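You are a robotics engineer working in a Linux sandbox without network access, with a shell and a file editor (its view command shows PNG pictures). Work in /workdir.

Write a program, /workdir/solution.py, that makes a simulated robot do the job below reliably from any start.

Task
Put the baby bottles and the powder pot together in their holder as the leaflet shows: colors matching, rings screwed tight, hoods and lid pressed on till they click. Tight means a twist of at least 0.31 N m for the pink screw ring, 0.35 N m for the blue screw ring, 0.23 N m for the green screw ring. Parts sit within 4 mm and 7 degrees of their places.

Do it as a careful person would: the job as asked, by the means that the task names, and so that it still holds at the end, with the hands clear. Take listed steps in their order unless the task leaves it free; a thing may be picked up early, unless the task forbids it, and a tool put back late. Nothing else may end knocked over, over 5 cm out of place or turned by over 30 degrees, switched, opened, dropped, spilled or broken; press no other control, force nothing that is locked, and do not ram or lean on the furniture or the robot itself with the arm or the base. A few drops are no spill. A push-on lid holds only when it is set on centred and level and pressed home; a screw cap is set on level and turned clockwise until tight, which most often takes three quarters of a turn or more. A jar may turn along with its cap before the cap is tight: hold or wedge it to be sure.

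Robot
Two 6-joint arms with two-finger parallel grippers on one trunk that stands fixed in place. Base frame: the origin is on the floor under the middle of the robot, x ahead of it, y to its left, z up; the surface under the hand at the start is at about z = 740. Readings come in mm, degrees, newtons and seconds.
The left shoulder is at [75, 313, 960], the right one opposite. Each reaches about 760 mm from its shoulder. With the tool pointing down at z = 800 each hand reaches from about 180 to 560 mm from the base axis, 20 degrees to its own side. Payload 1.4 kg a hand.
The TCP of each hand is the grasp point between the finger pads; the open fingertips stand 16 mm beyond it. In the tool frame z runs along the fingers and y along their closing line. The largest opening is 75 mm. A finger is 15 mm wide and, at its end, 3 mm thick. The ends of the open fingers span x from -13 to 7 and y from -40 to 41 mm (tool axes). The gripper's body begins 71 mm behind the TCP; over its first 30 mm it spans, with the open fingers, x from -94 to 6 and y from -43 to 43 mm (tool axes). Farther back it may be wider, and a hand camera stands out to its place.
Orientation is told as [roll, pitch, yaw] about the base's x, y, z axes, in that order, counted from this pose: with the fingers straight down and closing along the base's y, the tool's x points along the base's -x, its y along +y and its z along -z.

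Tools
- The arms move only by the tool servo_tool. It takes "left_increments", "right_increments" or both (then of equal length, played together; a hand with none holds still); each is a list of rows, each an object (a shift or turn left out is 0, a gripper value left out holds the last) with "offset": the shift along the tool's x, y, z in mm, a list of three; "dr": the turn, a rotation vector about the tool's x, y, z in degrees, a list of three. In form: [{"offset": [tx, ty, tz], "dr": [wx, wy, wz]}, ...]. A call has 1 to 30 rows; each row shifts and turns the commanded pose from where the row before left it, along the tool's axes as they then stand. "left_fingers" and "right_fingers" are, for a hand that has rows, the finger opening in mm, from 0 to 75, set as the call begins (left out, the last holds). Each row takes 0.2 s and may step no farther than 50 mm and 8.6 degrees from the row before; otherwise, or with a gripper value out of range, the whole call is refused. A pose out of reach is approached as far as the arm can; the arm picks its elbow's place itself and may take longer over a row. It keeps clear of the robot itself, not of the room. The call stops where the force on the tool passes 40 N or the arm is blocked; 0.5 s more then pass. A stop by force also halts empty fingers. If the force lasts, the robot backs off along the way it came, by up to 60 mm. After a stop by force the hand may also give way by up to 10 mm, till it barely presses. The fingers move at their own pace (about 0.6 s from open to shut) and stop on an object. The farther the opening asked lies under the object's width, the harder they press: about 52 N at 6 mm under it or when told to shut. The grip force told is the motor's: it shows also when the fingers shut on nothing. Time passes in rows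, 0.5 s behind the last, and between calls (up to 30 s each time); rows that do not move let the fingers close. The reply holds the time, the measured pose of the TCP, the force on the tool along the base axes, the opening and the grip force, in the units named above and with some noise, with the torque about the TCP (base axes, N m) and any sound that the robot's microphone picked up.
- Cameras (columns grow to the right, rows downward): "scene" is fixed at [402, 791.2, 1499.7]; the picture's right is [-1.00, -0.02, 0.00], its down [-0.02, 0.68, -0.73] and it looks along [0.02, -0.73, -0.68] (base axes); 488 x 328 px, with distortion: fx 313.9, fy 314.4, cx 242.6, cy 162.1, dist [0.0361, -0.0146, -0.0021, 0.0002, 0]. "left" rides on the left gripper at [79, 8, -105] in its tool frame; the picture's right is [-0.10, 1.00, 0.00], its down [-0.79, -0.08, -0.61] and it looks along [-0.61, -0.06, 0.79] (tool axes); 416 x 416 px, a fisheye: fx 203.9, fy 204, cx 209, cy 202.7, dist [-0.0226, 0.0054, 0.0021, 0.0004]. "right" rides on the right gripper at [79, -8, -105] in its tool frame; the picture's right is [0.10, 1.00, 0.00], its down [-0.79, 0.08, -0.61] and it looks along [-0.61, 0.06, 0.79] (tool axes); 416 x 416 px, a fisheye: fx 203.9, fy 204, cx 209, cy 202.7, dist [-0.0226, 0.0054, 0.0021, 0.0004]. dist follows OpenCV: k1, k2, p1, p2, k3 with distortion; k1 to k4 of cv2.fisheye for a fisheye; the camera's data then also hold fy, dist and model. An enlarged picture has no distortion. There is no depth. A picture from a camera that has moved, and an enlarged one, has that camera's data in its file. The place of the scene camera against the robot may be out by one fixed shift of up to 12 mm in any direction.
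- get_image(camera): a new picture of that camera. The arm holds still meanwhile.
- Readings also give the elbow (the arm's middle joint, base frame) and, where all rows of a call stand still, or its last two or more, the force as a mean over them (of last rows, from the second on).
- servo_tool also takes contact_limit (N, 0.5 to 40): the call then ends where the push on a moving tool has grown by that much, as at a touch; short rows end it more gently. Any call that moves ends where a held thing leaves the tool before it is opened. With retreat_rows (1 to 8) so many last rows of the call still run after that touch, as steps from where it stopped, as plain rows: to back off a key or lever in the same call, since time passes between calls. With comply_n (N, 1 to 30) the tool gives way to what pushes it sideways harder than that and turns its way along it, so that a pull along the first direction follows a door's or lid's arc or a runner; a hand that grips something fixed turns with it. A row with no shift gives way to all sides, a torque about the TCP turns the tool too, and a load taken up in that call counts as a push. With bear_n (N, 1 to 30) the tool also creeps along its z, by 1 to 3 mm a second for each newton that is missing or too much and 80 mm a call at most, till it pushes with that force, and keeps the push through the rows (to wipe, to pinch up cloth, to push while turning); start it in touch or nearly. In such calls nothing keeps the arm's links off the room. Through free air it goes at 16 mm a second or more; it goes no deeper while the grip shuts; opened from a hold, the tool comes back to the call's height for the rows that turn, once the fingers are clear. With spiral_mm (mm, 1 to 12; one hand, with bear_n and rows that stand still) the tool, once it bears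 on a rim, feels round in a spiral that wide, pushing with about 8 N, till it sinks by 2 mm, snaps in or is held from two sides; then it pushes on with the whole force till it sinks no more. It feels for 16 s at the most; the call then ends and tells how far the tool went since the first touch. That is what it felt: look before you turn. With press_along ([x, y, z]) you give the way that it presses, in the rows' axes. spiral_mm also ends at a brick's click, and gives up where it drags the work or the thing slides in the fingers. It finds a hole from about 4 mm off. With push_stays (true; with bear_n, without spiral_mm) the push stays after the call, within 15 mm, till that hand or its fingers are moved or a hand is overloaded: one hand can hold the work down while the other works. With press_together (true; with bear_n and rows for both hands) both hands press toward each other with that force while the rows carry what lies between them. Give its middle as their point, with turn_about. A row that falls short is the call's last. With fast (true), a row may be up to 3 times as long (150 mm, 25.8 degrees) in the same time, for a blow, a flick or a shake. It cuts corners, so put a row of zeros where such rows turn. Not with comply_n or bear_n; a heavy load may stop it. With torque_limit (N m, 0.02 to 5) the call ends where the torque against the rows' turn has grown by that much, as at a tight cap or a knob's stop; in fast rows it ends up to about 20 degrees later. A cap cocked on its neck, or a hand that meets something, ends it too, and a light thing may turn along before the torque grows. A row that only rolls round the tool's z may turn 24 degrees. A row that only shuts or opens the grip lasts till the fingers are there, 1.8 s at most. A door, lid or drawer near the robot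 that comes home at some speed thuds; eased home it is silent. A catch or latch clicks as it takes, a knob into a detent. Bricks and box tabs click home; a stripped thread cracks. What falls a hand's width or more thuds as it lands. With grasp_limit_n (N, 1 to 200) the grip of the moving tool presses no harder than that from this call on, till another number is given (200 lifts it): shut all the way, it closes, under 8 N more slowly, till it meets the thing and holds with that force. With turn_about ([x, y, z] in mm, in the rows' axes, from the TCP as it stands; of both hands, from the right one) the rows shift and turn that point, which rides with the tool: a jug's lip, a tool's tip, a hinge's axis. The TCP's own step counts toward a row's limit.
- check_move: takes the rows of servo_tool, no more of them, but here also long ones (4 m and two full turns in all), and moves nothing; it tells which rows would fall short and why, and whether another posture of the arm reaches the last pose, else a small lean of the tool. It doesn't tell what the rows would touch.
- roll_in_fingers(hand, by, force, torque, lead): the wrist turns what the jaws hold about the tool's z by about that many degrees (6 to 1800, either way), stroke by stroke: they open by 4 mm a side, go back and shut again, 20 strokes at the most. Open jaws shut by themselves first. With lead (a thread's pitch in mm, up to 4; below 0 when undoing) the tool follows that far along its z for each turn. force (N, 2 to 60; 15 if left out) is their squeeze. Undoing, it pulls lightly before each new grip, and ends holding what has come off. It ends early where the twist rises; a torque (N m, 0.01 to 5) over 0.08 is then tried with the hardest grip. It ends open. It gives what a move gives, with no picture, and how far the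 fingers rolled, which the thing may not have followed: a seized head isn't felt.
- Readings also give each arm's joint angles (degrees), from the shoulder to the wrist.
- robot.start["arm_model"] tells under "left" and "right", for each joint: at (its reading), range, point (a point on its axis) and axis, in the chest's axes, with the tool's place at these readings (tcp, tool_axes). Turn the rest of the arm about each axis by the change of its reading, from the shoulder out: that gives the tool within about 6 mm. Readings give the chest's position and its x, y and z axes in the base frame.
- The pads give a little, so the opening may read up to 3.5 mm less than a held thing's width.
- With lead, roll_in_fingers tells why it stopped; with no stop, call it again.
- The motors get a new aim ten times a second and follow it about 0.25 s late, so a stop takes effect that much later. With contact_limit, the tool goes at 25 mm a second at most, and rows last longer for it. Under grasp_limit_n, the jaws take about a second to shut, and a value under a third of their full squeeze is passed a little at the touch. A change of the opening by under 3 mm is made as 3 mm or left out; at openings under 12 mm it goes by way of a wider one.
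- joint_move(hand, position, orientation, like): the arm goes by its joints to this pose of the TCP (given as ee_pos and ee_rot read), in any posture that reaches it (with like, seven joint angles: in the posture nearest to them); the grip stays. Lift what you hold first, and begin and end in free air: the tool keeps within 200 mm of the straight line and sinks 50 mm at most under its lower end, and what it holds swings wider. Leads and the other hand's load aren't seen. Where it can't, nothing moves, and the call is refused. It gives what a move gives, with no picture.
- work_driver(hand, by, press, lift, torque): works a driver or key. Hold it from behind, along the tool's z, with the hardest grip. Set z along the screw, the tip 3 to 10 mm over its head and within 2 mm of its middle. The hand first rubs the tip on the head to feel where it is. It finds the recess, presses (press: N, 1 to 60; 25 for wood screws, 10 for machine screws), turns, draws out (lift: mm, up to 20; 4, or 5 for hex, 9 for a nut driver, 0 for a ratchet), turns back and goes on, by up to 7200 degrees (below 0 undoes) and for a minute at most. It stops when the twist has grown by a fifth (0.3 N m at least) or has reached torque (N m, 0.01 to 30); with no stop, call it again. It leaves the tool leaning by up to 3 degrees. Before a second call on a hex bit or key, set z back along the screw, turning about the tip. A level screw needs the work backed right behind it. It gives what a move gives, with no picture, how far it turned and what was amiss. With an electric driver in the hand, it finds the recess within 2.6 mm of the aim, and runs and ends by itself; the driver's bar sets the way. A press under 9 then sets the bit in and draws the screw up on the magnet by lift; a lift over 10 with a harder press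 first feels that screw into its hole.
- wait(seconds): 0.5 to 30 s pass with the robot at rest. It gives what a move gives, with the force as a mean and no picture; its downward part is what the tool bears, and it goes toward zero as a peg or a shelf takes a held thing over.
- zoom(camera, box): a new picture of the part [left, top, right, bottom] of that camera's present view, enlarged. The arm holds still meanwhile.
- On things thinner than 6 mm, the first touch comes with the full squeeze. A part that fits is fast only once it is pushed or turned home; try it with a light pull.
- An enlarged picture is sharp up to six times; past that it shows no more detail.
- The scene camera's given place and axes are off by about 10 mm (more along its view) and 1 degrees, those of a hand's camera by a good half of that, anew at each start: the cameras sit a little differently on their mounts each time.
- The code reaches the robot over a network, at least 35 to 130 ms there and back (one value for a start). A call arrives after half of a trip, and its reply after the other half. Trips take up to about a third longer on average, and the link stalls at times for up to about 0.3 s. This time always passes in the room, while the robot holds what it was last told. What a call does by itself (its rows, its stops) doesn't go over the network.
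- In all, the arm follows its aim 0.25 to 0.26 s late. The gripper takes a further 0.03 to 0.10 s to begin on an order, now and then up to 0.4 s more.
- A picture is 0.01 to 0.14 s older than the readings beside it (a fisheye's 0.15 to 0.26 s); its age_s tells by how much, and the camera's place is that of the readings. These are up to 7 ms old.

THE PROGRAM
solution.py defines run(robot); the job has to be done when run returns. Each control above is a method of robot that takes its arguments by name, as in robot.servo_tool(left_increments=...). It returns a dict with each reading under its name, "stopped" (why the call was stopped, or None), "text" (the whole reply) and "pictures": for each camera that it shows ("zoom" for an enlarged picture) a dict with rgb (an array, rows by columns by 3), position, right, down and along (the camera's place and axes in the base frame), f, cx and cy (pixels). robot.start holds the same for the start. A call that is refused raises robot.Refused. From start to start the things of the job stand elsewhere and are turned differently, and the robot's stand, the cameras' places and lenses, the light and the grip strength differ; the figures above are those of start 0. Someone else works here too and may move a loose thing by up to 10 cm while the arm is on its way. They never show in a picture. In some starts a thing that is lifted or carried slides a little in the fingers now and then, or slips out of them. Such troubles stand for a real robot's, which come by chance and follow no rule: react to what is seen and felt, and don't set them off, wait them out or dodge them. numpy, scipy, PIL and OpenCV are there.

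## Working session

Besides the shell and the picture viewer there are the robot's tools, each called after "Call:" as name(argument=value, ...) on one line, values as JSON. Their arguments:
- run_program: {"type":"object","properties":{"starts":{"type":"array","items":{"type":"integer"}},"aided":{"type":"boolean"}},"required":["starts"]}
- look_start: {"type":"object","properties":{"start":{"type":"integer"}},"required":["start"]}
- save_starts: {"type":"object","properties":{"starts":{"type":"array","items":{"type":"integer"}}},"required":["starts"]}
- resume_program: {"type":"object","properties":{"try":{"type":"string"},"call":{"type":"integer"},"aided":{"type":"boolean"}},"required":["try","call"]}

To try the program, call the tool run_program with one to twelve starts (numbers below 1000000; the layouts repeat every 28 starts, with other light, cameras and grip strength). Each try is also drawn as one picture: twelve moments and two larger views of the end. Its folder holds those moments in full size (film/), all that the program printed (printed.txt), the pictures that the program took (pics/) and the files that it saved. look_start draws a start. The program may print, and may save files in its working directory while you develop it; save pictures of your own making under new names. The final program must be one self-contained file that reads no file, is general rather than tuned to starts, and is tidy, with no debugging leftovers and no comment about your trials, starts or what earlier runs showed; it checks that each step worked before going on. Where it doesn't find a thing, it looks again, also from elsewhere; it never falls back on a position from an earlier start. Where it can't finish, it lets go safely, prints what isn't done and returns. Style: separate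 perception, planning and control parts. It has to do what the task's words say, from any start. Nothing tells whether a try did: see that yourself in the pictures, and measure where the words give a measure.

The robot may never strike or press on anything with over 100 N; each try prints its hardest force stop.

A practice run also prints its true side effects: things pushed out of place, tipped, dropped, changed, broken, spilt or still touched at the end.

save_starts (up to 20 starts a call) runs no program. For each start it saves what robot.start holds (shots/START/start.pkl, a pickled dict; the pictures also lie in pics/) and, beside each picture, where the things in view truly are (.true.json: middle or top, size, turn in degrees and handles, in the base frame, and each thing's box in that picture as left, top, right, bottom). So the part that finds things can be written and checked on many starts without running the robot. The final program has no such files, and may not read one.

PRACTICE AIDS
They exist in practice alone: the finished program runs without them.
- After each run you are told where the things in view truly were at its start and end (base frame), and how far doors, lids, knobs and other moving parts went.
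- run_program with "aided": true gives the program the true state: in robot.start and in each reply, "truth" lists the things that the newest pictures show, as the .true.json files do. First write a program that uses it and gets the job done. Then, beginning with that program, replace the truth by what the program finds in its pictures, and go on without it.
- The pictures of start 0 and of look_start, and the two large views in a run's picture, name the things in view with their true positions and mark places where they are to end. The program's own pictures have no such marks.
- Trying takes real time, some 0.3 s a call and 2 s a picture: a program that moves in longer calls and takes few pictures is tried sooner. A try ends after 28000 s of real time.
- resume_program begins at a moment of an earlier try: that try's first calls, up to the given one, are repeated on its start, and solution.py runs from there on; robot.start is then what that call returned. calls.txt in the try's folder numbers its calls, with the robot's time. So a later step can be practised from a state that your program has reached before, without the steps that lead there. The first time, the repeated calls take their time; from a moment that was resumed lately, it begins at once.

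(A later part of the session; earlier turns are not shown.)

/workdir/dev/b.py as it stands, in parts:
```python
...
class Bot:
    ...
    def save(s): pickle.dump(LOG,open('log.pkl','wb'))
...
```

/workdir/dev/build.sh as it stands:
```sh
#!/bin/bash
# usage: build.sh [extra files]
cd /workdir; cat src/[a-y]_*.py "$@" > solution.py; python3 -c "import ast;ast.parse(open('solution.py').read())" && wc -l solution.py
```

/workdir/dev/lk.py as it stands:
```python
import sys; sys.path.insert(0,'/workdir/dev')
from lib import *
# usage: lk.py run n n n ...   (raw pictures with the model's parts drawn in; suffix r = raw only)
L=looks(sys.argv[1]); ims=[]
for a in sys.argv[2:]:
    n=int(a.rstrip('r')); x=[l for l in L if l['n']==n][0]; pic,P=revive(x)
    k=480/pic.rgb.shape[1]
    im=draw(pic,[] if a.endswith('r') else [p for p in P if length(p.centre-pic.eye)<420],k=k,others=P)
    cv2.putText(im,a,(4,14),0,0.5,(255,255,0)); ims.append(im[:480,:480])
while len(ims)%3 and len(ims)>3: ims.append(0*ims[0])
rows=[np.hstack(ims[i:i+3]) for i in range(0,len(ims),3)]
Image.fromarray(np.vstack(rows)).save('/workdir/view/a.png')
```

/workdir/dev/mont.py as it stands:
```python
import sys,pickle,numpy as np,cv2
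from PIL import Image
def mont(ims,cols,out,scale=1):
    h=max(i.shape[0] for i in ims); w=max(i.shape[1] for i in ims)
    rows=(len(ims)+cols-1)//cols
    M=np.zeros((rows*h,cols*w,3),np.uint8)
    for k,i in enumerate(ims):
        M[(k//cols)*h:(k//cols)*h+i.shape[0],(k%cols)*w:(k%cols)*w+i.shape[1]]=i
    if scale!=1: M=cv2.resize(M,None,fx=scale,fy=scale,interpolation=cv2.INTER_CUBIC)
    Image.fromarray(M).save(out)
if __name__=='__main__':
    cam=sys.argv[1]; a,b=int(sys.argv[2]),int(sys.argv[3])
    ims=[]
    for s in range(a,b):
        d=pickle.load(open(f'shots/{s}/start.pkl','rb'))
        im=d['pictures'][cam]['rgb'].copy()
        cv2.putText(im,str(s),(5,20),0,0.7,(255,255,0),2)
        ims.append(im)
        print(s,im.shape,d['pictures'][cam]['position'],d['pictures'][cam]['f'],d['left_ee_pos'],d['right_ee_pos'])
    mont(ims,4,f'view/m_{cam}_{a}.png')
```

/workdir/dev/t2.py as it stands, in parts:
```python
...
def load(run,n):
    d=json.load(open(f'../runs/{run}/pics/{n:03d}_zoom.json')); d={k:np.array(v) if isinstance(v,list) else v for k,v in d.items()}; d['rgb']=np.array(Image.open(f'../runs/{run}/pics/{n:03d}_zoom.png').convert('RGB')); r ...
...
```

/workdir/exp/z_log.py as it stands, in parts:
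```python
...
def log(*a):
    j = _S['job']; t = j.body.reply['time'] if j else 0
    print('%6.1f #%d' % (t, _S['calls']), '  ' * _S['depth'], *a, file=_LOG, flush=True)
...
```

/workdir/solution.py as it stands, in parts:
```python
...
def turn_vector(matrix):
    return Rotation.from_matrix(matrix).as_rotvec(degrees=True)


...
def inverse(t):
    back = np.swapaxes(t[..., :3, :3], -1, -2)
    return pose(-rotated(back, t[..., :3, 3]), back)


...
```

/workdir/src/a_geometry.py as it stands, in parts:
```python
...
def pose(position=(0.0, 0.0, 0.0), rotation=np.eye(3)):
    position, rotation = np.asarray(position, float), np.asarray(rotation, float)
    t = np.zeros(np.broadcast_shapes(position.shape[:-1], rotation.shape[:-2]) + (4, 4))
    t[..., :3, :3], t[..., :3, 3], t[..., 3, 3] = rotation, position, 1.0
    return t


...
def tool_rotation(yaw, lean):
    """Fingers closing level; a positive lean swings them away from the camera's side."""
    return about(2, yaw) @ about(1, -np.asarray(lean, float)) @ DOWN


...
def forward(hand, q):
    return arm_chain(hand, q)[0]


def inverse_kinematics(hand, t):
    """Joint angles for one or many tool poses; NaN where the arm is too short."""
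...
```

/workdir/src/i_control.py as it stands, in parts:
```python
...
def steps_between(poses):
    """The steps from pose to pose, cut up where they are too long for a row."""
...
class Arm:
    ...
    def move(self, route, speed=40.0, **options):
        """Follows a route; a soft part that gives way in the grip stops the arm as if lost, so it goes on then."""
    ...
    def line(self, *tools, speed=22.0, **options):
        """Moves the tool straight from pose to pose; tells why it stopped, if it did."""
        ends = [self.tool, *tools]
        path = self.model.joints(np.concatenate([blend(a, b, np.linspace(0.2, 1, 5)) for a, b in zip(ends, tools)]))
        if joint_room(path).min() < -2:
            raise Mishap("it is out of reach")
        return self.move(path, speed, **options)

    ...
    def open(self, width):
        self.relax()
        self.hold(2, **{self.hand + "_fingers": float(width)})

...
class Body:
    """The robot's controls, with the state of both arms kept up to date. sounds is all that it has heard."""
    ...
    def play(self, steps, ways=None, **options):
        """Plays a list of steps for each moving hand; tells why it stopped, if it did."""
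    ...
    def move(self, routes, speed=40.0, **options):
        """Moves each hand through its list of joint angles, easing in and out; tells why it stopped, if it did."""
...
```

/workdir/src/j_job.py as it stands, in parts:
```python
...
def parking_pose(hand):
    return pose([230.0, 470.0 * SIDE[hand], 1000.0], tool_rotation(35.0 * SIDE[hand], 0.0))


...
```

Call:
run_program(starts=[20,2,8], aided=true)

```text
start 20: the program ran to its end; ended at 973 s after 597 calls; force stops 1, the hardest at 47 N; side effects: none; picture: runs/032_start20/film.png
truly, at the start (base frame, mm): bottle holder middle [393.0, -203.0, 757.0], turned -89.0 degrees; pink baby bottle middle [376.0, 174.0, 796.0], turned -142.0 degrees; vent tube middle [565.0, -282.0, 752.0], turned -114.0 degrees; rubber teat middle [244.0, -109.0, 758.0], turned 109.0 degrees; blue baby bottle middle [345.0, 16.0, 796.0], turned -98.0 degrees; vent tube middle [441.0, -524.0, 756.0], turned -123.0 degrees; rubber teat middle [389.0, -434.0, 758.0], turned 12.0 degrees; green baby bottle middle [290.0, 112.0, 796.0], turned -101.0 degrees; vent tube middle [564.0, -497.0, 752.0], turned -172.0 degrees; rubber teat middle [321.0, -574.0, 758.0], turned -122.0 degrees; milk powder pot middle [515.0, -174.0, 770.0], turned 19.0 degrees; pink screw ring middle [595.0, -593.0, 751.0], turned 151.0 degrees; pink bottle hood middle [523.0, 172.0, 762.0], turned -131.0 degrees; blue screw ring middle [308.0, -444.0, 751.0], turned 37.0 degrees; blue bottle hood middle [266.0, 12.0, 762.0], turned -115.0 degrees; green screw ring middle [272.0, -333.0, 751.0], turned 86.0 degrees
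truly, at the end (base frame, mm): bottle holder middle [394.0, -204.0, 757.0], turned -88.0 degrees; pink baby bottle middle [262.0, -172.0, 796.0], turned -94.0 degrees; rubber teat middle [262.0, -172.0, 875.0], turned 157.0 degrees; blue baby bottle middle [278.0, -427.0, 766.0], turned -119.0 degrees; green baby bottle middle [514.0, -270.0, 796.0], turned -158.0 degrees; rubber teat middle [513.0, -270.0, 875.0], turned 174.0 degrees; milk powder pot middle [398.0, -324.0, 778.0], turned 25.0 degrees; pink screw ring middle [262.0, -172.0, 858.0], turned -161.0 degrees; pink bottle hood middle [523.0, 172.0, 762.0], turned -131.0 degrees; blue screw ring middle [333.0, -457.0, 766.0], turned 61.0 degrees; blue bottle hood middle [266.0, 12.0, 762.0], turned -115.0 degrees; green screw ring middle [514.0, -270.0, 858.0], turned 44.0 degrees; green bottle hood middle [497.0, -40.0, 762.0], turned 10.0 degrees; pot lid middle [398.0, -324.0, 807.0], turned -50.0 degrees; cocoa spray button middle [469.0, 400.0, 952.0], slid to -0.0 (shut 0.0, open 4.0); cocoa spray collar middle [469.0, 400.0, 937.0], turned to 0.0 degrees (shut 0.0, open 35.0)
truly, parts that move: cocoa spray button slides from 0 (shut) to 4 (open) mm: -0 at the start, -0 to -0 on the way, -0 at the end; cocoa spray collar turns from 0 (shut) to 35 (open) degrees: 0 at the start, 0 to 0 on the way, 0 at the end
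blue ring: it does not sit right
blue ring: the amber teat is not where it was seen before
green ring: it does not sit right
green ring: the amber teat is not where it was seen before
pink ring: it does not sit right
pink ring: the amber teat is not where it was seen before
put away: the right arm was stopped
Not done: green bottle (not found), green ring (not found), green hood, pink hood, pink ring, blue hood, blue ring, blue bottle, amber teat, pink bottle
time 972 calls 597 cpu 247

start 2: the program ran to its end; ended at 471 s after 305 calls; force stops 0; side effects: bb vent1 is still touched; picture: runs/032_start2/film.png
truly, at the start (base frame, mm): bottle holder middle [460.0, 12.0, 757.0], turned -89.0 degrees; pink baby bottle middle [360.0, 172.0, 796.0], turned 95.0 degrees; vent tube middle [591.0, -400.0, 752.0], turned 7.0 degrees; rubber teat middle [557.0, -181.0, 758.0], turned -104.0 degrees; blue baby bottle middle [352.0, -50.0, 796.0], turned 70.0 degrees; vent tube middle [459.0, -330.0, 752.0], turned -79.0 degrees; rubber teat middle [334.0, -320.0, 758.0], turned -177.0 degrees; green baby bottle middle [553.0, 429.0, 796.0], turned -143.0 degrees; vent tube middle [385.0, -177.0, 752.0], turned 57.0 degrees; rubber teat middle [294.0, -132.0, 758.0], turned -20.0 degrees; milk powder pot middle [477.0, 237.0, 770.0], turned -9.0 degrees; pink screw ring middle [581.0, -41.0, 751.0], turned -2.0 degrees; pink bottle hood middle [331.0, 439.0, 762.0], turned -29.0 degrees; blue screw ring middle [328.0, -237.0, 751.0], turned -63.0 degrees; blue bottle hood middle [322.0, 247.0, 762.0], turned 16.0 degrees; green screw ring middle [453.0, -429.0, 751.0], turned -172.0 degrees
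truly, at the end (base frame, mm): bottle holder middle [382.0, -28.0, 757.0], turned -50.0 degrees; pink baby bottle middle [307.0, 65.0, 804.0], turned 80.0 degrees; vent tube middle [591.0, -400.0, 752.0], turned 7.0 degrees; rubber teat middle [557.0, -181.0, 758.0], turned -104.0 degrees; blue baby bottle middle [357.0, 3.0, 804.0], turned 79.0 degrees; vent tube middle [354.0, -52.0, 976.0], turned -146.0 degrees; rubber teat middle [334.0, -320.0, 758.0], turned -177.0 degrees; green baby bottle middle [408.0, -59.0, 804.0], turned -153.0 degrees; vent tube middle [307.0, 65.0, 825.0], turned 110.0 degrees; rubber teat middle [294.0, -132.0, 758.0], turned -20.0 degrees; milk powder pot middle [459.0, -121.0, 779.0], turned -39.0 degrees; pink screw ring middle [581.0, -41.0, 751.0], turned -2.0 degrees; pink bottle hood middle [331.0, 439.0, 762.0], turned -29.0 degrees; blue screw ring middle [328.0, -237.0, 751.0], turned -63.0 degrees; blue bottle hood middle [322.0, 247.0, 762.0], turned 16.0 degrees; green screw ring middle [453.0, -429.0, 751.0], turned -172.0 degrees
teal vent: the blue bottle is not where it was seen before
691, in fit_parts
    edges = visible_edges()
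  File "solution.py", line 688, in visible_edges
    edges = [(part, outline(picture, part, [*others, *(p for p in now if p is not part)])) for part in now]
                    ~~~~~~~^^^^^^^^^^^^^^^^^^^^^^^^^^^^^^^^^^^^^^^^^^^^^^^^^^^^^^^^^^^^^^
  File "solution.py", line 616, in outline
    shape, local = part.shape, np.linalg.inv(part.pose)
                               ~~~~~~~~~~~~~^^^^^^^^^^^
    ainv = _umath_linalg.inv(a, signature=signature)
    raise LinAlgError("Singular matrix")
numpy.linalg.LinAlgError: Singular matrix

Not done: yellow lid, green hood, pink ring, pink hood, blue ring, amber teat, green ring, blue hood, amber teat, teal vent, amber teat, teal vent
time 470 calls 305 cpu 105

start 8: the program ran to its end; ended at 1025 s after 579 calls; force stops 2, the hardest at 57 N; side effects: none; picture: runs/032_start8/film.png
truly, at the start (base frame, mm): bottle holder middle [410.0, -128.0, 757.0], turned -88.0 degrees; pink baby bottle middle [434.0, 183.0, 796.0], turned 178.0 degrees; vent tube middle [469.0, -521.0, 756.0], turned -96.0 degrees; rubber teat middle [320.0, -58.0, 758.0], turned -122.0 degrees; blue baby bottle middle [537.0, 233.0, 796.0], turned -177.0 degrees; vent tube middle [230.0, -509.0, 752.0], turned 8.0 degrees; rubber teat middle [234.0, -235.0, 758.0], turned -69.0 degrees; green baby bottle middle [521.0, -50.0, 796.0], turned -141.0 degrees; vent tube middle [356.0, -355.0, 752.0], turned 36.0 degrees; rubber teat middle [316.0, -495.0, 758.0], turned 90.0 degrees; milk powder pot middle [581.0, 99.0, 770.0], turned 103.0 degrees; pink screw ring middle [306.0, -151.0, 751.0], turned -19.0 degrees; pink bottle hood middle [420.0, 97.0, 762.0], turned -115.0 degrees; blue screw ring middle [310.0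, -242.0, 751.0], turned -157.0 degrees; blue bottle hood middle [294.0, 125.0, 762.0], turned -166.0 degrees; green screw ring middle [267.0, -391.0, 751.0], turned -53.0 degrees
truly, at the end (base frame, mm): bottle holder middle [411.0, -128.0, 757.0], turned -88.0 degrees; pink baby bottle middle [262.0, -115.0, 796.0], turned 170.0 degrees; rubber teat middle [262.0, -115.0, 875.0], turned -120.0 degrees; blue baby bottle middle [407.0, -88.0, 804.0], turned 119.0 degrees; vent tube middle [408.0, -87.0, 825.0], turned 91.0 degrees; rubber teat middle [234.0, -235.0, 758.0], turned -69.0 degrees; green baby bottle middle [364.0, -431.0, 766.0], turned 146.0 degrees; rubber teat middle [317.0, -500.0, 764.0], turned -39.0 degrees; milk powder pot middle [415.0, -249.0, 778.0], turned 101.0 degrees; pink screw ring middle [262.0, -115.0, 858.0], turned -19.0 degrees; pink bottle hood middle [420.0, 97.0, 762.0], turned -115.0 degrees; blue screw ring middle [310.0, -242.0, 751.0], turned -157.0 degrees; blue bottle hood middle [294.0, 125.0, 762.0], turned -166.0 degrees; green screw ring middle [329.0, -482.0, 766.0], turned 146.0 degrees; green bottle hood middle [318.0, 210.0, 762.0], turned -30.0 degrees; pot lid middle [504.0, 341.0, 746.0], turned -140.0 degrees
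blue bottle: it does not go into its place
teal vent: it does not sit right
teal vent: its place can't be reached
teal vent: its place can't be reached
teal vent: it does not sit right
pink ring: it does not sit right
pink ring: the amber teat is not where it was seen before
put away: the right arm was stopped
green ring: the amber teat is not where it was seen before
put away: the right arm was stopped
Not done: teal vent (not found), pink hood, yellow lid, blue ring, green hood, pink ring, blue hood, green ring, amber teat, pink bottle
time 1025 calls 579 cpu 192
```

```bash
cd /workdir; cat > dev/lg.sh <<'E'
#!/bin/bash
# lg.sh run pattern before after [max]
grep -m${5:-1} -B$3 -A$4 -E "$2" /workdir/runs/$1*/log.txt | sed -E 's/ +/ /g; s/\[ /[/g; s/ \]/]/g' | cut -c1-215
E
chmod +x dev/lg.sh; dev/lg.sh 032_start20 MISHAP 17 22
```

```text
 386.8 #248 . r 6 grasp_limit_n=45 right_fingers=0 T[305.1 -446.6 759.7] yaw -30 lean 0 F [-0.03, -0.42, 1.87] M [-0.03, 0.03, -0.03] w 51.5 
 388.4 #249 take -> True 
 388.4 #249 seat R blue well@[391.3 -165. 768.]/0
 388.4 #249 sight_seat R blue well@[391.3 -165. 768.]/0
 392.0 #251 look_at_held R
 392.0 #252 ~ fit_tilted pic91 blue ring@[419.2 -211.8 937.5]/0 d[0.4 -0. -0.7] score 0.91 [blue screw ring [421.0, -210.0, 932.0] yaw 36.0 tilt 0 z[921.0, 942.0]]
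 392.0 #252 look_at_held -> None inside [-0.9 0.2 18.2] axis [1. 0. -100.]
 392.0 #253 ~ fit_parts pic92 ['bottle', 'vent', 'teat'] Fit q0.42 s1.00 d[0.2 0.9 -0.]
 392.0 #253 ~ overlap teat 0.76
 392.0 #253 sight_seat -> (T[388.2 -164.7 873.8] yaw -30 lean 0, [389. -164.9 855.7]) 
 392.0 #253 lower_on R T[388.2 -164.7 873.8] yaw -30 lean 0 [389. -164.9 855.7]
 399.1 #257 centre [-2.5 0.8 -17.7] -> [0.7 0.1 -15.] 2
 400.8 #258 . r 5 contact_limit=16 T[389.7 -164.6 878.4] yaw -30 lean 0 F [-0.4, 0.3, 0.7] M [-0.01, 0.04, 0.04] w 51.5 
 402.6 #259 . r 6 bear_n=5 T[389.8 -164.6 875.] yaw -30 lean 0 F [0.48, -0.04, 4.79] M [-0.18, 0.0, 0.0] w 51.5 
 402.6 #259 lower_on -> 1.17 
 405.9 #262 inspect R blue ring@[388.8 -165.8 864.3]/0 [389. -164.9 849.3]
 405.9 #263 ~ fit_tilted pic93 blue ring@[388.7 -164.2 872.6]/0 d[-0.4 0.7 8.3] score 0.80 [blue screw ring [392.0, -162.0, 866.0] yaw 37.0 tilt 0 z[856.0, 877.0]]
 405.9 #263 MISHAP it does not sit right
 405.9 #263 MISHAP it does not sit right
 405.9 #263 let_go
 405.9 #263 === step, cpu 75
 405.9 #263 take R Carry(right blue ring@[388.5 -165.1 872.6]/0 lean 0 -> seat [389. -166. 864.] lean 0 cost 0.1)
 408.1 #267 ~ judge pic95 Sight 0.80 blue ring@[390. -163.9 872.4]/0 d[1.5 1.2 -0.2] [blue screw ring [392.0, -162.0, 866.0] yaw 37.0 tilt 0 z[856.0, 877.0]]
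 413.3 #270 centre [-1.7 0.6 -1.] -> [-0.3 0.4 2.4] 2
 415.6 #271 . r 6 grasp_limit_n=45 right_fingers=0 T[390.4 -164.5 872.6] yaw -30 lean 0 F [-1.05, -0.4, 0.33] M [-0.04, 0.01, -0.03] w 51.5 
 417.2 #272 take -> True 
 417.2 #272 seat R blue well@[389.7 -166. 768.]/0
 417.2 #272 sight_seat R blue well@[389.7 -166. 768.]/0
 419.0 #274 look_at_held R
 419.0 #275 ~ fit_tilted pic97 blue ring@[418.4 -207. 939.1]/1 d[0.4 0.1 -0.] score 0.80 [blue screw ring [421.0, -205.0, 933.0] yaw 37.0 tilt 1 z[922.0, 945.0]]
 419.0 #275 look_at_held -> None inside [0.1 0.2 15.2] axis [1. 0. -100.]
 419.0 #276 ~ fit_parts pic98 ['bottle', 'vent', 'teat'] Fit q0.12 s1.00 d[-7.9 -1.2 -0.]
 419.0 #276 ~ overlap teat 0.00
 420.9 #278 look_at_held R
 420.9 #279 ~ fit_tilted pic100 blue ring@[441.9 -167. 937.1]/0 d[-0. -0. 0.] score 0.80 [blue screw ring [445.0, -165.0, 931.0] yaw 37.0 tilt 0 z[920.0, 942.0]]
 420.9 #279 look_at_held -> None inside [0.1 0.2 15.1] axis [1. 0. -100.]
 420.9 #280 ~ fit_parts pic101 ['bottle', 'vent', 'teat'] Fit q0.01 s1.00 d[-2. 4.6 -0.]
 420.9 #280 ~ overlap teat 0.00
 423.0 #282 look_at_held R
 423.0 #283 ~ fit_tilted pic103 blue ring@[415.2 -123.3 936.7]/0 d[0. -0. -0.] score 0.78 [blue screw ring [417.0, -122.0, 930.0] yaw 37.0 tilt 0 z[919.0, 941.0]]
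```

```bash
cd /workdir; dev/lg.sh 032_start2/ MISHAP 22 3 2>/dev/null || true; grep -m1 -B24 -A2 MISHAP runs/032_start2/log.txt | sed -E 's/ +/ /g; s/\[ /[/g; s/ \]/]/g' | cut -c1-200; echo; dev/lg.sh 032_start8 MISHAP 20 1
```

```text
 341.3 #218 sight_seat -> (T[362.1 -0.6 881.6] yaw -68 lean -24, [359.8 5.3 787.]) 
 341.3 #218 lower_on R T[362.1 -0.6 881.6] yaw -68 lean -24 [359.8 5.3 787.]
 347.6 #220 . r 8 contact_limit=16 T[362.4 6.2 892.4] yaw -68 lean -26 F [0.4, 0.7, 1.7] M [0.06, 0.07, -0.01] w 33.0 
 347.6 #220 look_at_held R
 347.6 #221 ~ fit_tilted pic72 teal vent@[360.4 11.4 883.2]/5 d[0.3 -1. -2.9] score 0.93 [vent tube [356.0, -4.0, 855.0] yaw -130.0 tilt 24 z[799.0, 911.0]]
 347.6 #221 look_at_held -> None inside [-43.3 6.6 86.5] axis [50. -7. -86.]
 347.6 #221 lower_on -> 8.52 
 349.7 #222 sight_seat R blue well@[361.2 6.2 768.]/0
 350.9 #224 look_at_held R
 350.9 #225 ~ fit_tilted pic74 teal vent@[360.7 -45.8 975.9]/13 d[-0. 0.3 1.3] score 0.95 [vent tube [356.0, -61.0, 945.0] yaw -131.0 tilt 21 z[890.0, 1001.0]]
 350.9 #225 look_at_held -> None inside [-55.3 -3.9 76.6] axis [65. 5. -76.]
 350.9 #226 ~ fit_parts pic75 ['bottle'] Fit q0.23 s0.75 d[-1.1 -5.3 0.]
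 353.1 #228 look_at_held R
 353.1 #229 ~ fit_tilted pic77 teal vent@[402.7 -18.5 973.4]/2 d[-0.1 -0.1 0.3] score 0.85 [vent tube [397.0, -28.0, 940.0] yaw -138.0 tilt 9 z[887.0, 993.0]]
 353.1 #229 look_at_held -> None inside [-57.2 -4.3 74.5] axis [67. 5. -74.]
 353.1 #230 ~ fit_parts pic78 ['bottle'] Fit q0.22 s0.60 d[-5.9 -0.5 -0.]
 355.6 #232 look_at_held R
 355.6 #233 ~ fit_tilted pic80 teal vent@[334.3 49.6 976.8]/1 d[-0.1 -0.1 0.4] score 0.76 [vent tube [329.0, 42.0, 943.0] yaw -138.0 tilt 7 z[890.0, 996.0]]
 355.6 #233 look_at_held -> None inside [-56.5 -2.7 74.6] axis [67. 3. -74.]
 355.6 #234 ~ fit_parts pic81 ['bottle'] Fit q0.23 s0.86 d[-3.2 2.2 -0.]
 357.8 #236 look_at_held R
 357.8 #237 ~ fit_tilted pic83 teal vent@[410.4 9.1 1009.3]/2 d[0.2 0.2 -0.7] score 0.89 [vent tube [405.0, 0.0, 976.0] yaw -139.0 tilt 8 z[923.0, 1029.0]]
 357.8 #237 look_at_held -> None inside [-55.2 -4.5 76.6] axis [65. 6. -76.]
 357.8 #238 ~ fit_parts pic84 ['bottle'] Fit q0.25 s0.32 d[2.6 -1.8 0.]
 357.8 #238 MISHAP the blue bottle is not where it was seen before
 357.8 #238 MISHAP the blue bottle is not where it was seen before
 357.8 #238 let_go

 237.4 #131 ~ fit_parts pic45 ['well'] Fit q0.52 s0.67 d[4.6 -5.2 0.1]
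 237.4 #131 sight_seat -> (T[402.5 -89.2 823.3] yaw -40 lean 14, [404.5 -90.9 748.1]) 
 237.4 #131 lower_on L T[402.5 -89.2 823.3] yaw -40 lean 14 [404.5 -90.9 748.1]
 245.2 #136 centre [-1.9 -2.1 -31.5] -> [3.1 -2.4 -39.4] 3
 248.1 #137 . l 9 contact_limit=16 T[402. -86. 829.5] yaw -40 lean 14 F [-1.5, 1.6, 5.8] M [-0.07, -0.02, 0.01] w 51.5 
 249.9 #138 . l 6 bear_n=5 T[401.5 -86.4 829.7] yaw -40 lean 14 F [0.29, -0.45, 5.28] M [-0.06, -0.01, -0.01] w 51.5 
 266.7 #139 . l 4 bear_n=8 spiral_mm=4 T[402.3 -85.9 828.4] yaw -40 lean 14 F [-2.11, 1.99, 8.33] M [-0.04, -0.03, 0.06] w 51.5 {'the left tool went since the first touch': [0.2, 0.0, 0.0]}
 266.7 #139 lower_on -> 5.08 
 269.1 #141 sight_seat L blue well@[399.9 -85.7 768.]/0
 270.2 #143 look_at_held L
 270.2 #144 ~ fit_tilted pic47 blue bottle@[401.1 -85. 886.3]/0 d[-0. 0. 0.] score 0.77 [blue baby bottle [408.0, -86.0, 854.0] yaw 154.0 tilt 1 z[797.0, 911.0]]
 270.2 #144 look_at_held -> None inside [16. 0. 73.4] axis [-25. -0. -97.]
 270.2 #145 ~ fit_parts pic48 ['well'] Fit q0.57 s0.64 d[3.8 -3.5 0.1]
 270.2 #145 sight_seat -> (T[402.3 -89.4 823.3] yaw -40 lean 14, [404.3 -91.1 748.1]) 
 270.2 #145 lower_on L T[402.3 -89.4 823.3] yaw -40 lean 14 [404.3 -91.1 748.1]
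 277.8 #150 centre [1.2 -3.9 -25.2] -> [-3.7 3.1 -32.1] 3
 280.6 #151 . l 8 contact_limit=16 T[405.8 -91.1 853.3] yaw -39 lean 16 F [-1.3, 2.6, 12.4] M [-0.1, 0.12, -0.01] w 51.5 
 282.4 #152 . l 6 bear_n=5 T[406.1 -91.6 853.5] yaw -39 lean 16 F [-2.44, 3.01, 8.27] M [-0.09, 0.06, -0.01] w 51.5 
 299.2 #153 . l 4 bear_n=8 spiral_mm=4 T[407. -90.8 852.3] yaw -39 lean 17 F [-1.14, 1.25, 8.83] M [0.09, -0.07, -0.03] w 51.5 {'the left tool went since the first touch': [0.4, -0.3, -0.3]}
 299.2 #153 lower_on -> 29.34 
 301.6 #155 MISHAP it does not go into its place
 301.6 #155 let_go
```

```bash
cd /workdir; cat > exp/fr.py <<'E'

import pickle
def run(robot):
    body=Body(robot); out=[]
    for hand,(p,yaw,lean) in (('left',([402,-89,900],-40,14)),('right',([390,-245,900],-49,0))):
        arm=body.arms[hand]
        arm.move([inverse_kinematics(hand,pose(p,tool_rotation(yaw,lean)))])
        for j in range(5):
            seq=[0.15]*12+[-0.15]*18+[0.4]*6
            for d in seq:
                a=arm.aim; b=a.copy(); b[j]+=d
                body.play({hand:steps_between(forward(hand,np.array([a,b])))})
                out.append((hand,j,arm.aim,arm.q.copy(),body.reply['time']))
        arm.move([inverse_kinematics(hand,parking_pose(hand))])
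    pickle.dump(out,open('fr.pkl','wb'))
E
dev/build.sh exp/fr.py
```

```text
2490 solution.py
```

Call:
run_program(starts=[8], aided=true)

```text
start 8: the program crashed; ended at 1 s after 1 calls; force stops 0; side effects: none; picture: runs/033_start8/film.png
truly, at the start (base frame, mm): bottle holder middle [410.0, -128.0, 757.0], turned -88.0 degrees; pink baby bottle middle [434.0, 183.0, 796.0], turned 178.0 degrees; vent tube middle [469.0, -521.0, 756.0], turned -96.0 degrees; rubber teat middle [320.0, -58.0, 758.0], turned -122.0 degrees; blue baby bottle middle [537.0, 233.0, 796.0], turned -177.0 degrees; vent tube middle [230.0, -509.0, 752.0], turned 8.0 degrees; rubber teat middle [234.0, -235.0, 758.0], turned -69.0 degrees; green baby bottle middle [521.0, -50.0, 796.0], turned -141.0 degrees; vent tube middle [356.0, -355.0, 752.0], turned 36.0 degrees; rubber teat middle [316.0, -495.0, 758.0], turned 90.0 degrees; milk powder pot middle [581.0, 99.0, 770.0], turned 103.0 degrees; pink screw ring middle [306.0, -151.0, 751.0], turned -19.0 degrees; pink bottle hood middle [420.0, 97.0, 762.0], turned -115.0 degrees; blue screw ring middle [310.0, -242.0, 751.0], turned -157.0 degrees; blue bottle hood middle [294.0, 125.0, 762.0], turned -166.0 degrees; green screw ring middle [267.0, -391.0, 751.0], turned -53.0 degrees
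truly, at the end (base frame, mm): bottle holder middle [410.0, -128.0, 757.0], turned -88.0 degrees; pink baby bottle middle [434.0, 183.0, 796.0], turned 178.0 degrees; vent tube middle [469.0, -521.0, 756.0], turned -96.0 degrees; rubber teat middle [320.0, -58.0, 758.0], turned -122.0 degrees; blue baby bottle middle [537.0, 233.0, 796.0], turned -177.0 degrees; vent tube middle [230.0, -509.0, 752.0], turned 8.0 degrees; rubber teat middle [234.0, -235.0, 758.0], turned -69.0 degrees; green baby bottle middle [521.0, -50.0, 796.0], turned -141.0 degrees; vent tube middle [356.0, -355.0, 752.0], turned 36.0 degrees; rubber teat middle [316.0, -495.0, 758.0], turned 90.0 degrees; milk powder pot middle [581.0, 99.0, 770.0], turned 103.0 degrees; pink screw ring middle [306.0, -151.0, 751.0], turned -19.0 degrees; pink bottle hood middle [420.0, 97.0, 762.0], turned -115.0 degrees; blue screw ring middle [310.0, -242.0, 751.0], turned -157.0 degrees; blue bottle hood middle [294.0, 125.0, 762.0], turned -166.0 degrees; green screw ring middle [267.0, -391.0, 751.0], turned -53.0 degrees
  r = _umath_linalg.det(a, signature=signature)
Traceback (most recent call last):
  File "solution.py", line 2482, in run
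    arm.move([inverse_kinematics(hand,pose(p,tool_rotation(yaw,lean)))])
    ~~~~~~~~^^^^^^^^^^^^^^^^^^^^^^^^^^^^^^^^^^^^^^^^^^^^^^^^^^^^^^^^^^^^
  File "solution.py", line 1835, in move
    stopped = self.body.move({self.hand: route}, speed, **options)
  File "solution.py", line 1937, in move
    steps[hand], ways[hand] = self.arms[hand].steps(route, speed)
                              ~~~~~~~~~~~~~~~~~~~~~^^^^^^^^^^^^^^
  File "solution.py", line 1822, in steps
    path = paced(self.hand, np.vstack([self.q, route]), speed)
  File "solution.py", line 1408, in paced
    cost = np.maximum(length(steps[:, :3, 3]), 6.0 * length(turn_vector(steps[:, :3, :3])))
                                                            ~~~~~~~~~~~^^^^^^^^^^^^^^^^^^
  File "solution.py", line 86, in turn_vector
    return Rotation.from_matrix(matrix).as_rotvec(degrees=True)
           ~~~~~~~~~~~~~~~~~~~~^^^^^^^^
  File "scipy/spatial/transform/_rotation.pyx", line 1159, in scipy.spatial.transform._rotation.Rotation.from_matrix
numpy.linalg.LinAlgError: SVD did not converge
```

```bash
cd /workdir; cat > dev/frp.py <<'E'
import pickle,sys,glob,numpy as np,cv2
o=pickle.load(open(glob.glob('/workdir/runs/%s*/fr.pkl'%sys.argv[1])[0],'rb'))
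im=np.full((600,1500,3),255,np.uint8); cols=[(0,0,255),(0,160,0),(255,0,0),(0,160,200),(200,0,200),(90,90,90)]
for r,h in enumerate(('left','right')):
    for j in range(5):
        s=[x for x in o if x[0]==h and x[1]==j]; A=np.array([x[2] for x in s]); Q=np.array([x[3] for x in s])
        ox,oy=300*j+10,300*r+170
        for g in (-1,0,1,2): cv2.line(im,(ox,oy-int(g*70)),(ox+280,oy-int(g*70)),(220,220,220))
        cv2.polylines(im,[np.c_[ox+np.arange(len(s))*7.5,oy-(A[:,j]-A[0,j])*70].astype(np.int32)],False,(0,0,0),1,cv2.LINE_AA)
        for k in range(6):
            cv2.polylines(im,[np.c_[ox+np.arange(len(s))*7.5,oy-(Q[:,k]-(A[0,k] if k==j else Q[0,k]))*70].astype(np.int32)],False,cols[k],2 if k==j else 1,cv2.LINE_AA)
cv2.imwrite('/workdir/view/a.png',im)
E
python3 dev/frp.py 033
```

```text
Traceback (most recent call last):
  File "/workdir/dev/frp.py", line 2, in <module>
    o=pickle.load(open(glob.glob('/workdir/runs/%s*/fr.pkl'%sys.argv[1])[0],'rb'))
                       ~~~~~~~~~~~~~~~~~~~~~~~~~~~~~~~~~~~~~~~~~~~~~~~~~^^^
IndexError: list index out of range
```

View /workdir/view/a.png

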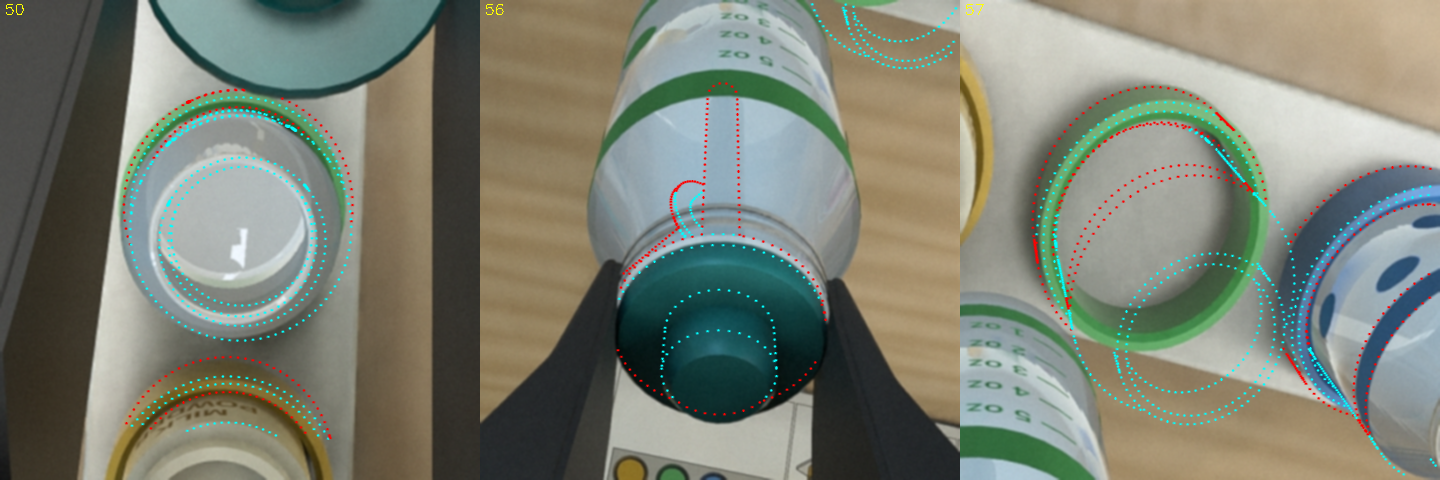

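```bash
cd /workdir; python3 - <<'E'
p='exp/fr.py'; s=open(p).read()
s=s.replace("for hand,(p,yaw,lean) in (('left',([402,-89,900],-40,14)),('right',([390,-245,900],-49,0))):","for hand,p,yaw,lean in (('left',[390,-60,910],-46,22),('right',[390,-245,920],-49,0)):")
open(p,'w').write(s)
E
dev/build.sh exp/fr.py; python3 -c "
exec(open('solution.py').read())
for hand,p,yaw,lean in (('left',[390,-60,910],-46,22),('right',[390,-245,920],-49,0)): print(inverse_kinematics(hand,pose(p,tool_rotation(yaw,lean))))"
```

```text
2490 solution.py
[47.55814412 39.34102724 67.80293333 50.86339811 90.58362921  1.44473605]
[ 3.47511513 20.33712657 94.21862239 65.44425104 90.         52.47511513]
```

Call:
run_program(starts=[8], aided=true)

```text
start 8: the program ran to its end; ended at 301 s after 366 calls; force stops 0; side effects: none; picture: runs/034_start8/film.png
truly, at the start (base frame, mm): bottle holder middle [410.0, -128.0, 757.0], turned -88.0 degrees; pink baby bottle middle [434.0, 183.0, 796.0], turned 178.0 degrees; vent tube middle [469.0, -521.0, 756.0], turned -96.0 degrees; rubber teat middle [320.0, -58.0, 758.0], turned -122.0 degrees; blue baby bottle middle [537.0, 233.0, 796.0], turned -177.0 degrees; vent tube middle [230.0, -509.0, 752.0], turned 8.0 degrees; rubber teat middle [234.0, -235.0, 758.0], turned -69.0 degrees; green baby bottle middle [521.0, -50.0, 796.0], turned -141.0 degrees; vent tube middle [356.0, -355.0, 752.0], turned 36.0 degrees; rubber teat middle [316.0, -495.0, 758.0], turned 90.0 degrees; milk powder pot middle [581.0, 99.0, 770.0], turned 103.0 degrees; pink screw ring middle [306.0, -151.0, 751.0], turned -19.0 degrees; pink bottle hood middle [420.0, 97.0, 762.0], turned -115.0 degrees; blue screw ring middle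 [310.0, -242.0, 751.0], turned -157.0 degrees; blue bottle hood middle [294.0, 125.0, 762.0], turned -166.0 degrees; green screw ring middle [267.0, -391.0, 751.0], turned -53.0 degrees
truly, at the end (base frame, mm): bottle holder middle [410.0, -128.0, 757.0], turned -88.0 degrees; pink baby bottle middle [434.0, 183.0, 796.0], turned 178.0 degrees; vent tube middle [469.0, -521.0, 756.0], turned -96.0 degrees; rubber teat middle [320.0, -58.0, 758.0], turned -122.0 degrees; blue baby bottle middle [537.0, 233.0, 796.0], turned -177.0 degrees; vent tube middle [230.0, -509.0, 752.0], turned 8.0 degrees; rubber teat middle [234.0, -235.0, 758.0], turned -69.0 degrees; green baby bottle middle [521.0, -50.0, 796.0], turned -141.0 degrees; vent tube middle [356.0, -355.0, 752.0], turned 36.0 degrees; rubber teat middle [316.0, -495.0, 758.0], turned 90.0 degrees; milk powder pot middle [581.0, 99.0, 770.0], turned 103.0 degrees; pink screw ring middle [306.0, -151.0, 751.0], turned -19.0 degrees; pink bottle hood middle [420.0, 97.0, 762.0], turned -115.0 degrees; blue screw ring middle [310.0, -242.0, 751.0], turned -157.0 degrees; blue bottle hood middle [294.0, 125.0, 762.0], turned -166.0 degrees; green screw ring middle [267.0, -391.0, 751.0], turned -53.0 degrees
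```

```bash
cd /workdir; python3 dev/frp.py 034
```

```text
(no output)
```

View /workdir/view/a.png

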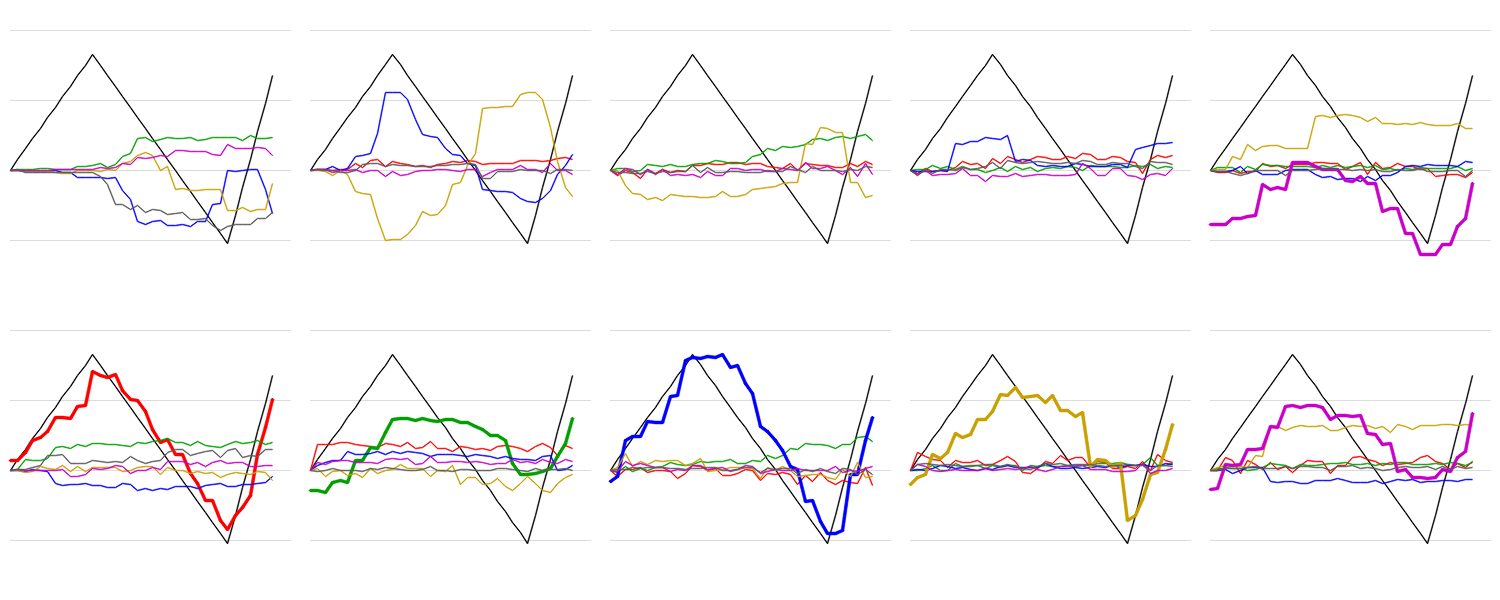

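```bash
cd /workdir; python3 - <<'E'
import pickle,numpy as np
np.set_printoptions(precision=2,suppress=True,linewidth=200)
exec(open('solution.py').read())
o=pickle.load(open('runs/034_start8/fr.pkl','rb'))
for i in (0,36,72,108,144,179,180,216,359):
    h,j,a,q,t=o[i]; d=inverse(forward(h,a))@forward(h,q); print(h,j,t,'aim',a,'q-aim',q-a,'tool',d[:3,3],turn_vector(d[:3,:3]))
E
head -4 runs/034_start8/calls.txt; python3 - <<'E'
import pickle
for s in (8,20,2):
    d=pickle.load(open(f'/workdir/shots/{s}/start.pkl','rb')); print(d['chest position'],d['chest axes'],d['left_ee_pos'],d['left_joint angles'])
E
```

```text
left 0 3.6 aim [47.96 40.04 67.4  50.31 91.03  0.94] q-aim [ -6.81 -10.21  10.21   8.28  -0.83  10.75] tool [ 59.88  41.03 -48.2 ] [ -2.21   8.17 -17.12]
left 1 32.2 aim [49.31 40.19 67.4  50.31 91.03  0.94] q-aim [-8.42 -9.89  9.58  8.09 -0.52 10.17] tool [ 57.64  54.52 -47.92] [ -2.94   7.63 -18.06]
left 2 61.5 aim [49.31 41.54 67.55 50.31 91.03  0.94] q-aim [ -8.22 -10.44  10.03   7.56  -0.55  10.19] tool [ 56.43  52.84 -49.29] [ -2.62   7.02 -17.95]
left 3 90.5 aim [49.31 41.54 68.9  50.46 91.03  0.94] q-aim [ -8.1  -10.01  10.23   7.04  -0.56  10.24] tool [ 57.75  50.98 -44.6 ] [ -2.38   7.16 -17.94]
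left 4 119.4 aim [49.31 41.54 68.9  51.81 91.18  0.94] q-aim [ -7.92 -10.01  10.65   6.54  -0.78  10.35] tool [ 58.86  48.24 -41.96] [ -1.93   7.13 -17.92]
left 4 147.4 aim [49.31 41.54 68.9  51.81 92.53  0.94] q-aim [-7.96 -9.99 10.76  7.13 -1.54 10.35] tool [ 62.24  46.94 -41.19] [ -1.23   8.06 -17.82]
right 0 154.8 aim [ 3.38 21.04 94.62 64.89 90.45 52.98] q-aim [ 0.13 -0.59  0.08  0.34 -0.27 -0.27] tool [ 2.12 -0.47 -3.26] [-0.3   0.11 -0.41]
right 1 183.7 aim [ 4.73 21.19 94.62 64.89 90.45 52.98] q-aim [-0.36 -0.29 -0.04  0.2  -0.24  0.01] tool [-0.99 -1.01 -1.99] [-0.25  0.12  0.37]
right 4 298.1 aim [ 4.73 22.54 96.12 66.39 91.95 52.98] q-aim [-0.01 -0.02 -0.21 -0.11 -0.55  0.03] tool [ 0.3   2.15 -1.23] [-0.6   0.23  0.05]
1 0.8 s joint_move
2 2.8 s servo_tool
3 3.6 s servo_tool
4 4.4 s servo_tool
[0.0, -0.0, 960.1] [[1.0, -0.0004, 0.0], [0.0004, 1.0, 0.0], [0.0, 0.0, 1.0]] [305.0, 135.8, 960.7] [29.2, 12.8, 0.0, 94.7, 72.0, 89.3, 29.3]
[-0.1, -0.2, 960.1] [[1.0, -0.0004, 0.0], [0.0004, 1.0, 0.0], [0.0, 0.0, 1.0]] [271.9, 43.1, 961.1] [45.4, 19.4, 0.0, 86.0, 74.0, 90.6, 45.1]
[0.1, 0.1, 959.9] [[1.0, -0.0004, 0.0], [0.0004, 1.0, 0.0], [0.0, 0.0, 1.0]] [329.3, 224.1, 994.7] [14.0, 10.4, 0.0, 89.8, 79.2, 90.7, 14.0]
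```

```bash
cd /workdir; sed -i 's#f=open(glob.glob(f./workdir/runs/{run}\*/looks.pkl.)\[0\]#f=open((glob.glob(f"/workdir/runs/{run}/looks.pkl")+glob.glob(f"/workdir/runs/{run}*/looks.pkl"))[0]#' dev/lib.py; export OMP_NUM_THREADS=1; python3 dev/lk.py 032_start8 45 48 46; cp view/a.png view/b.png;  python3 dev/lk.py 032_start2 77 78 84; python3 -c "
from PIL import Image; import numpy as np
Image.fromarray(np.vstack([np.array(Image.open('view/b.png')),np.array(Image.open('view/a.png'))])).save('view/a.png')"
```

```text
(no output)
```

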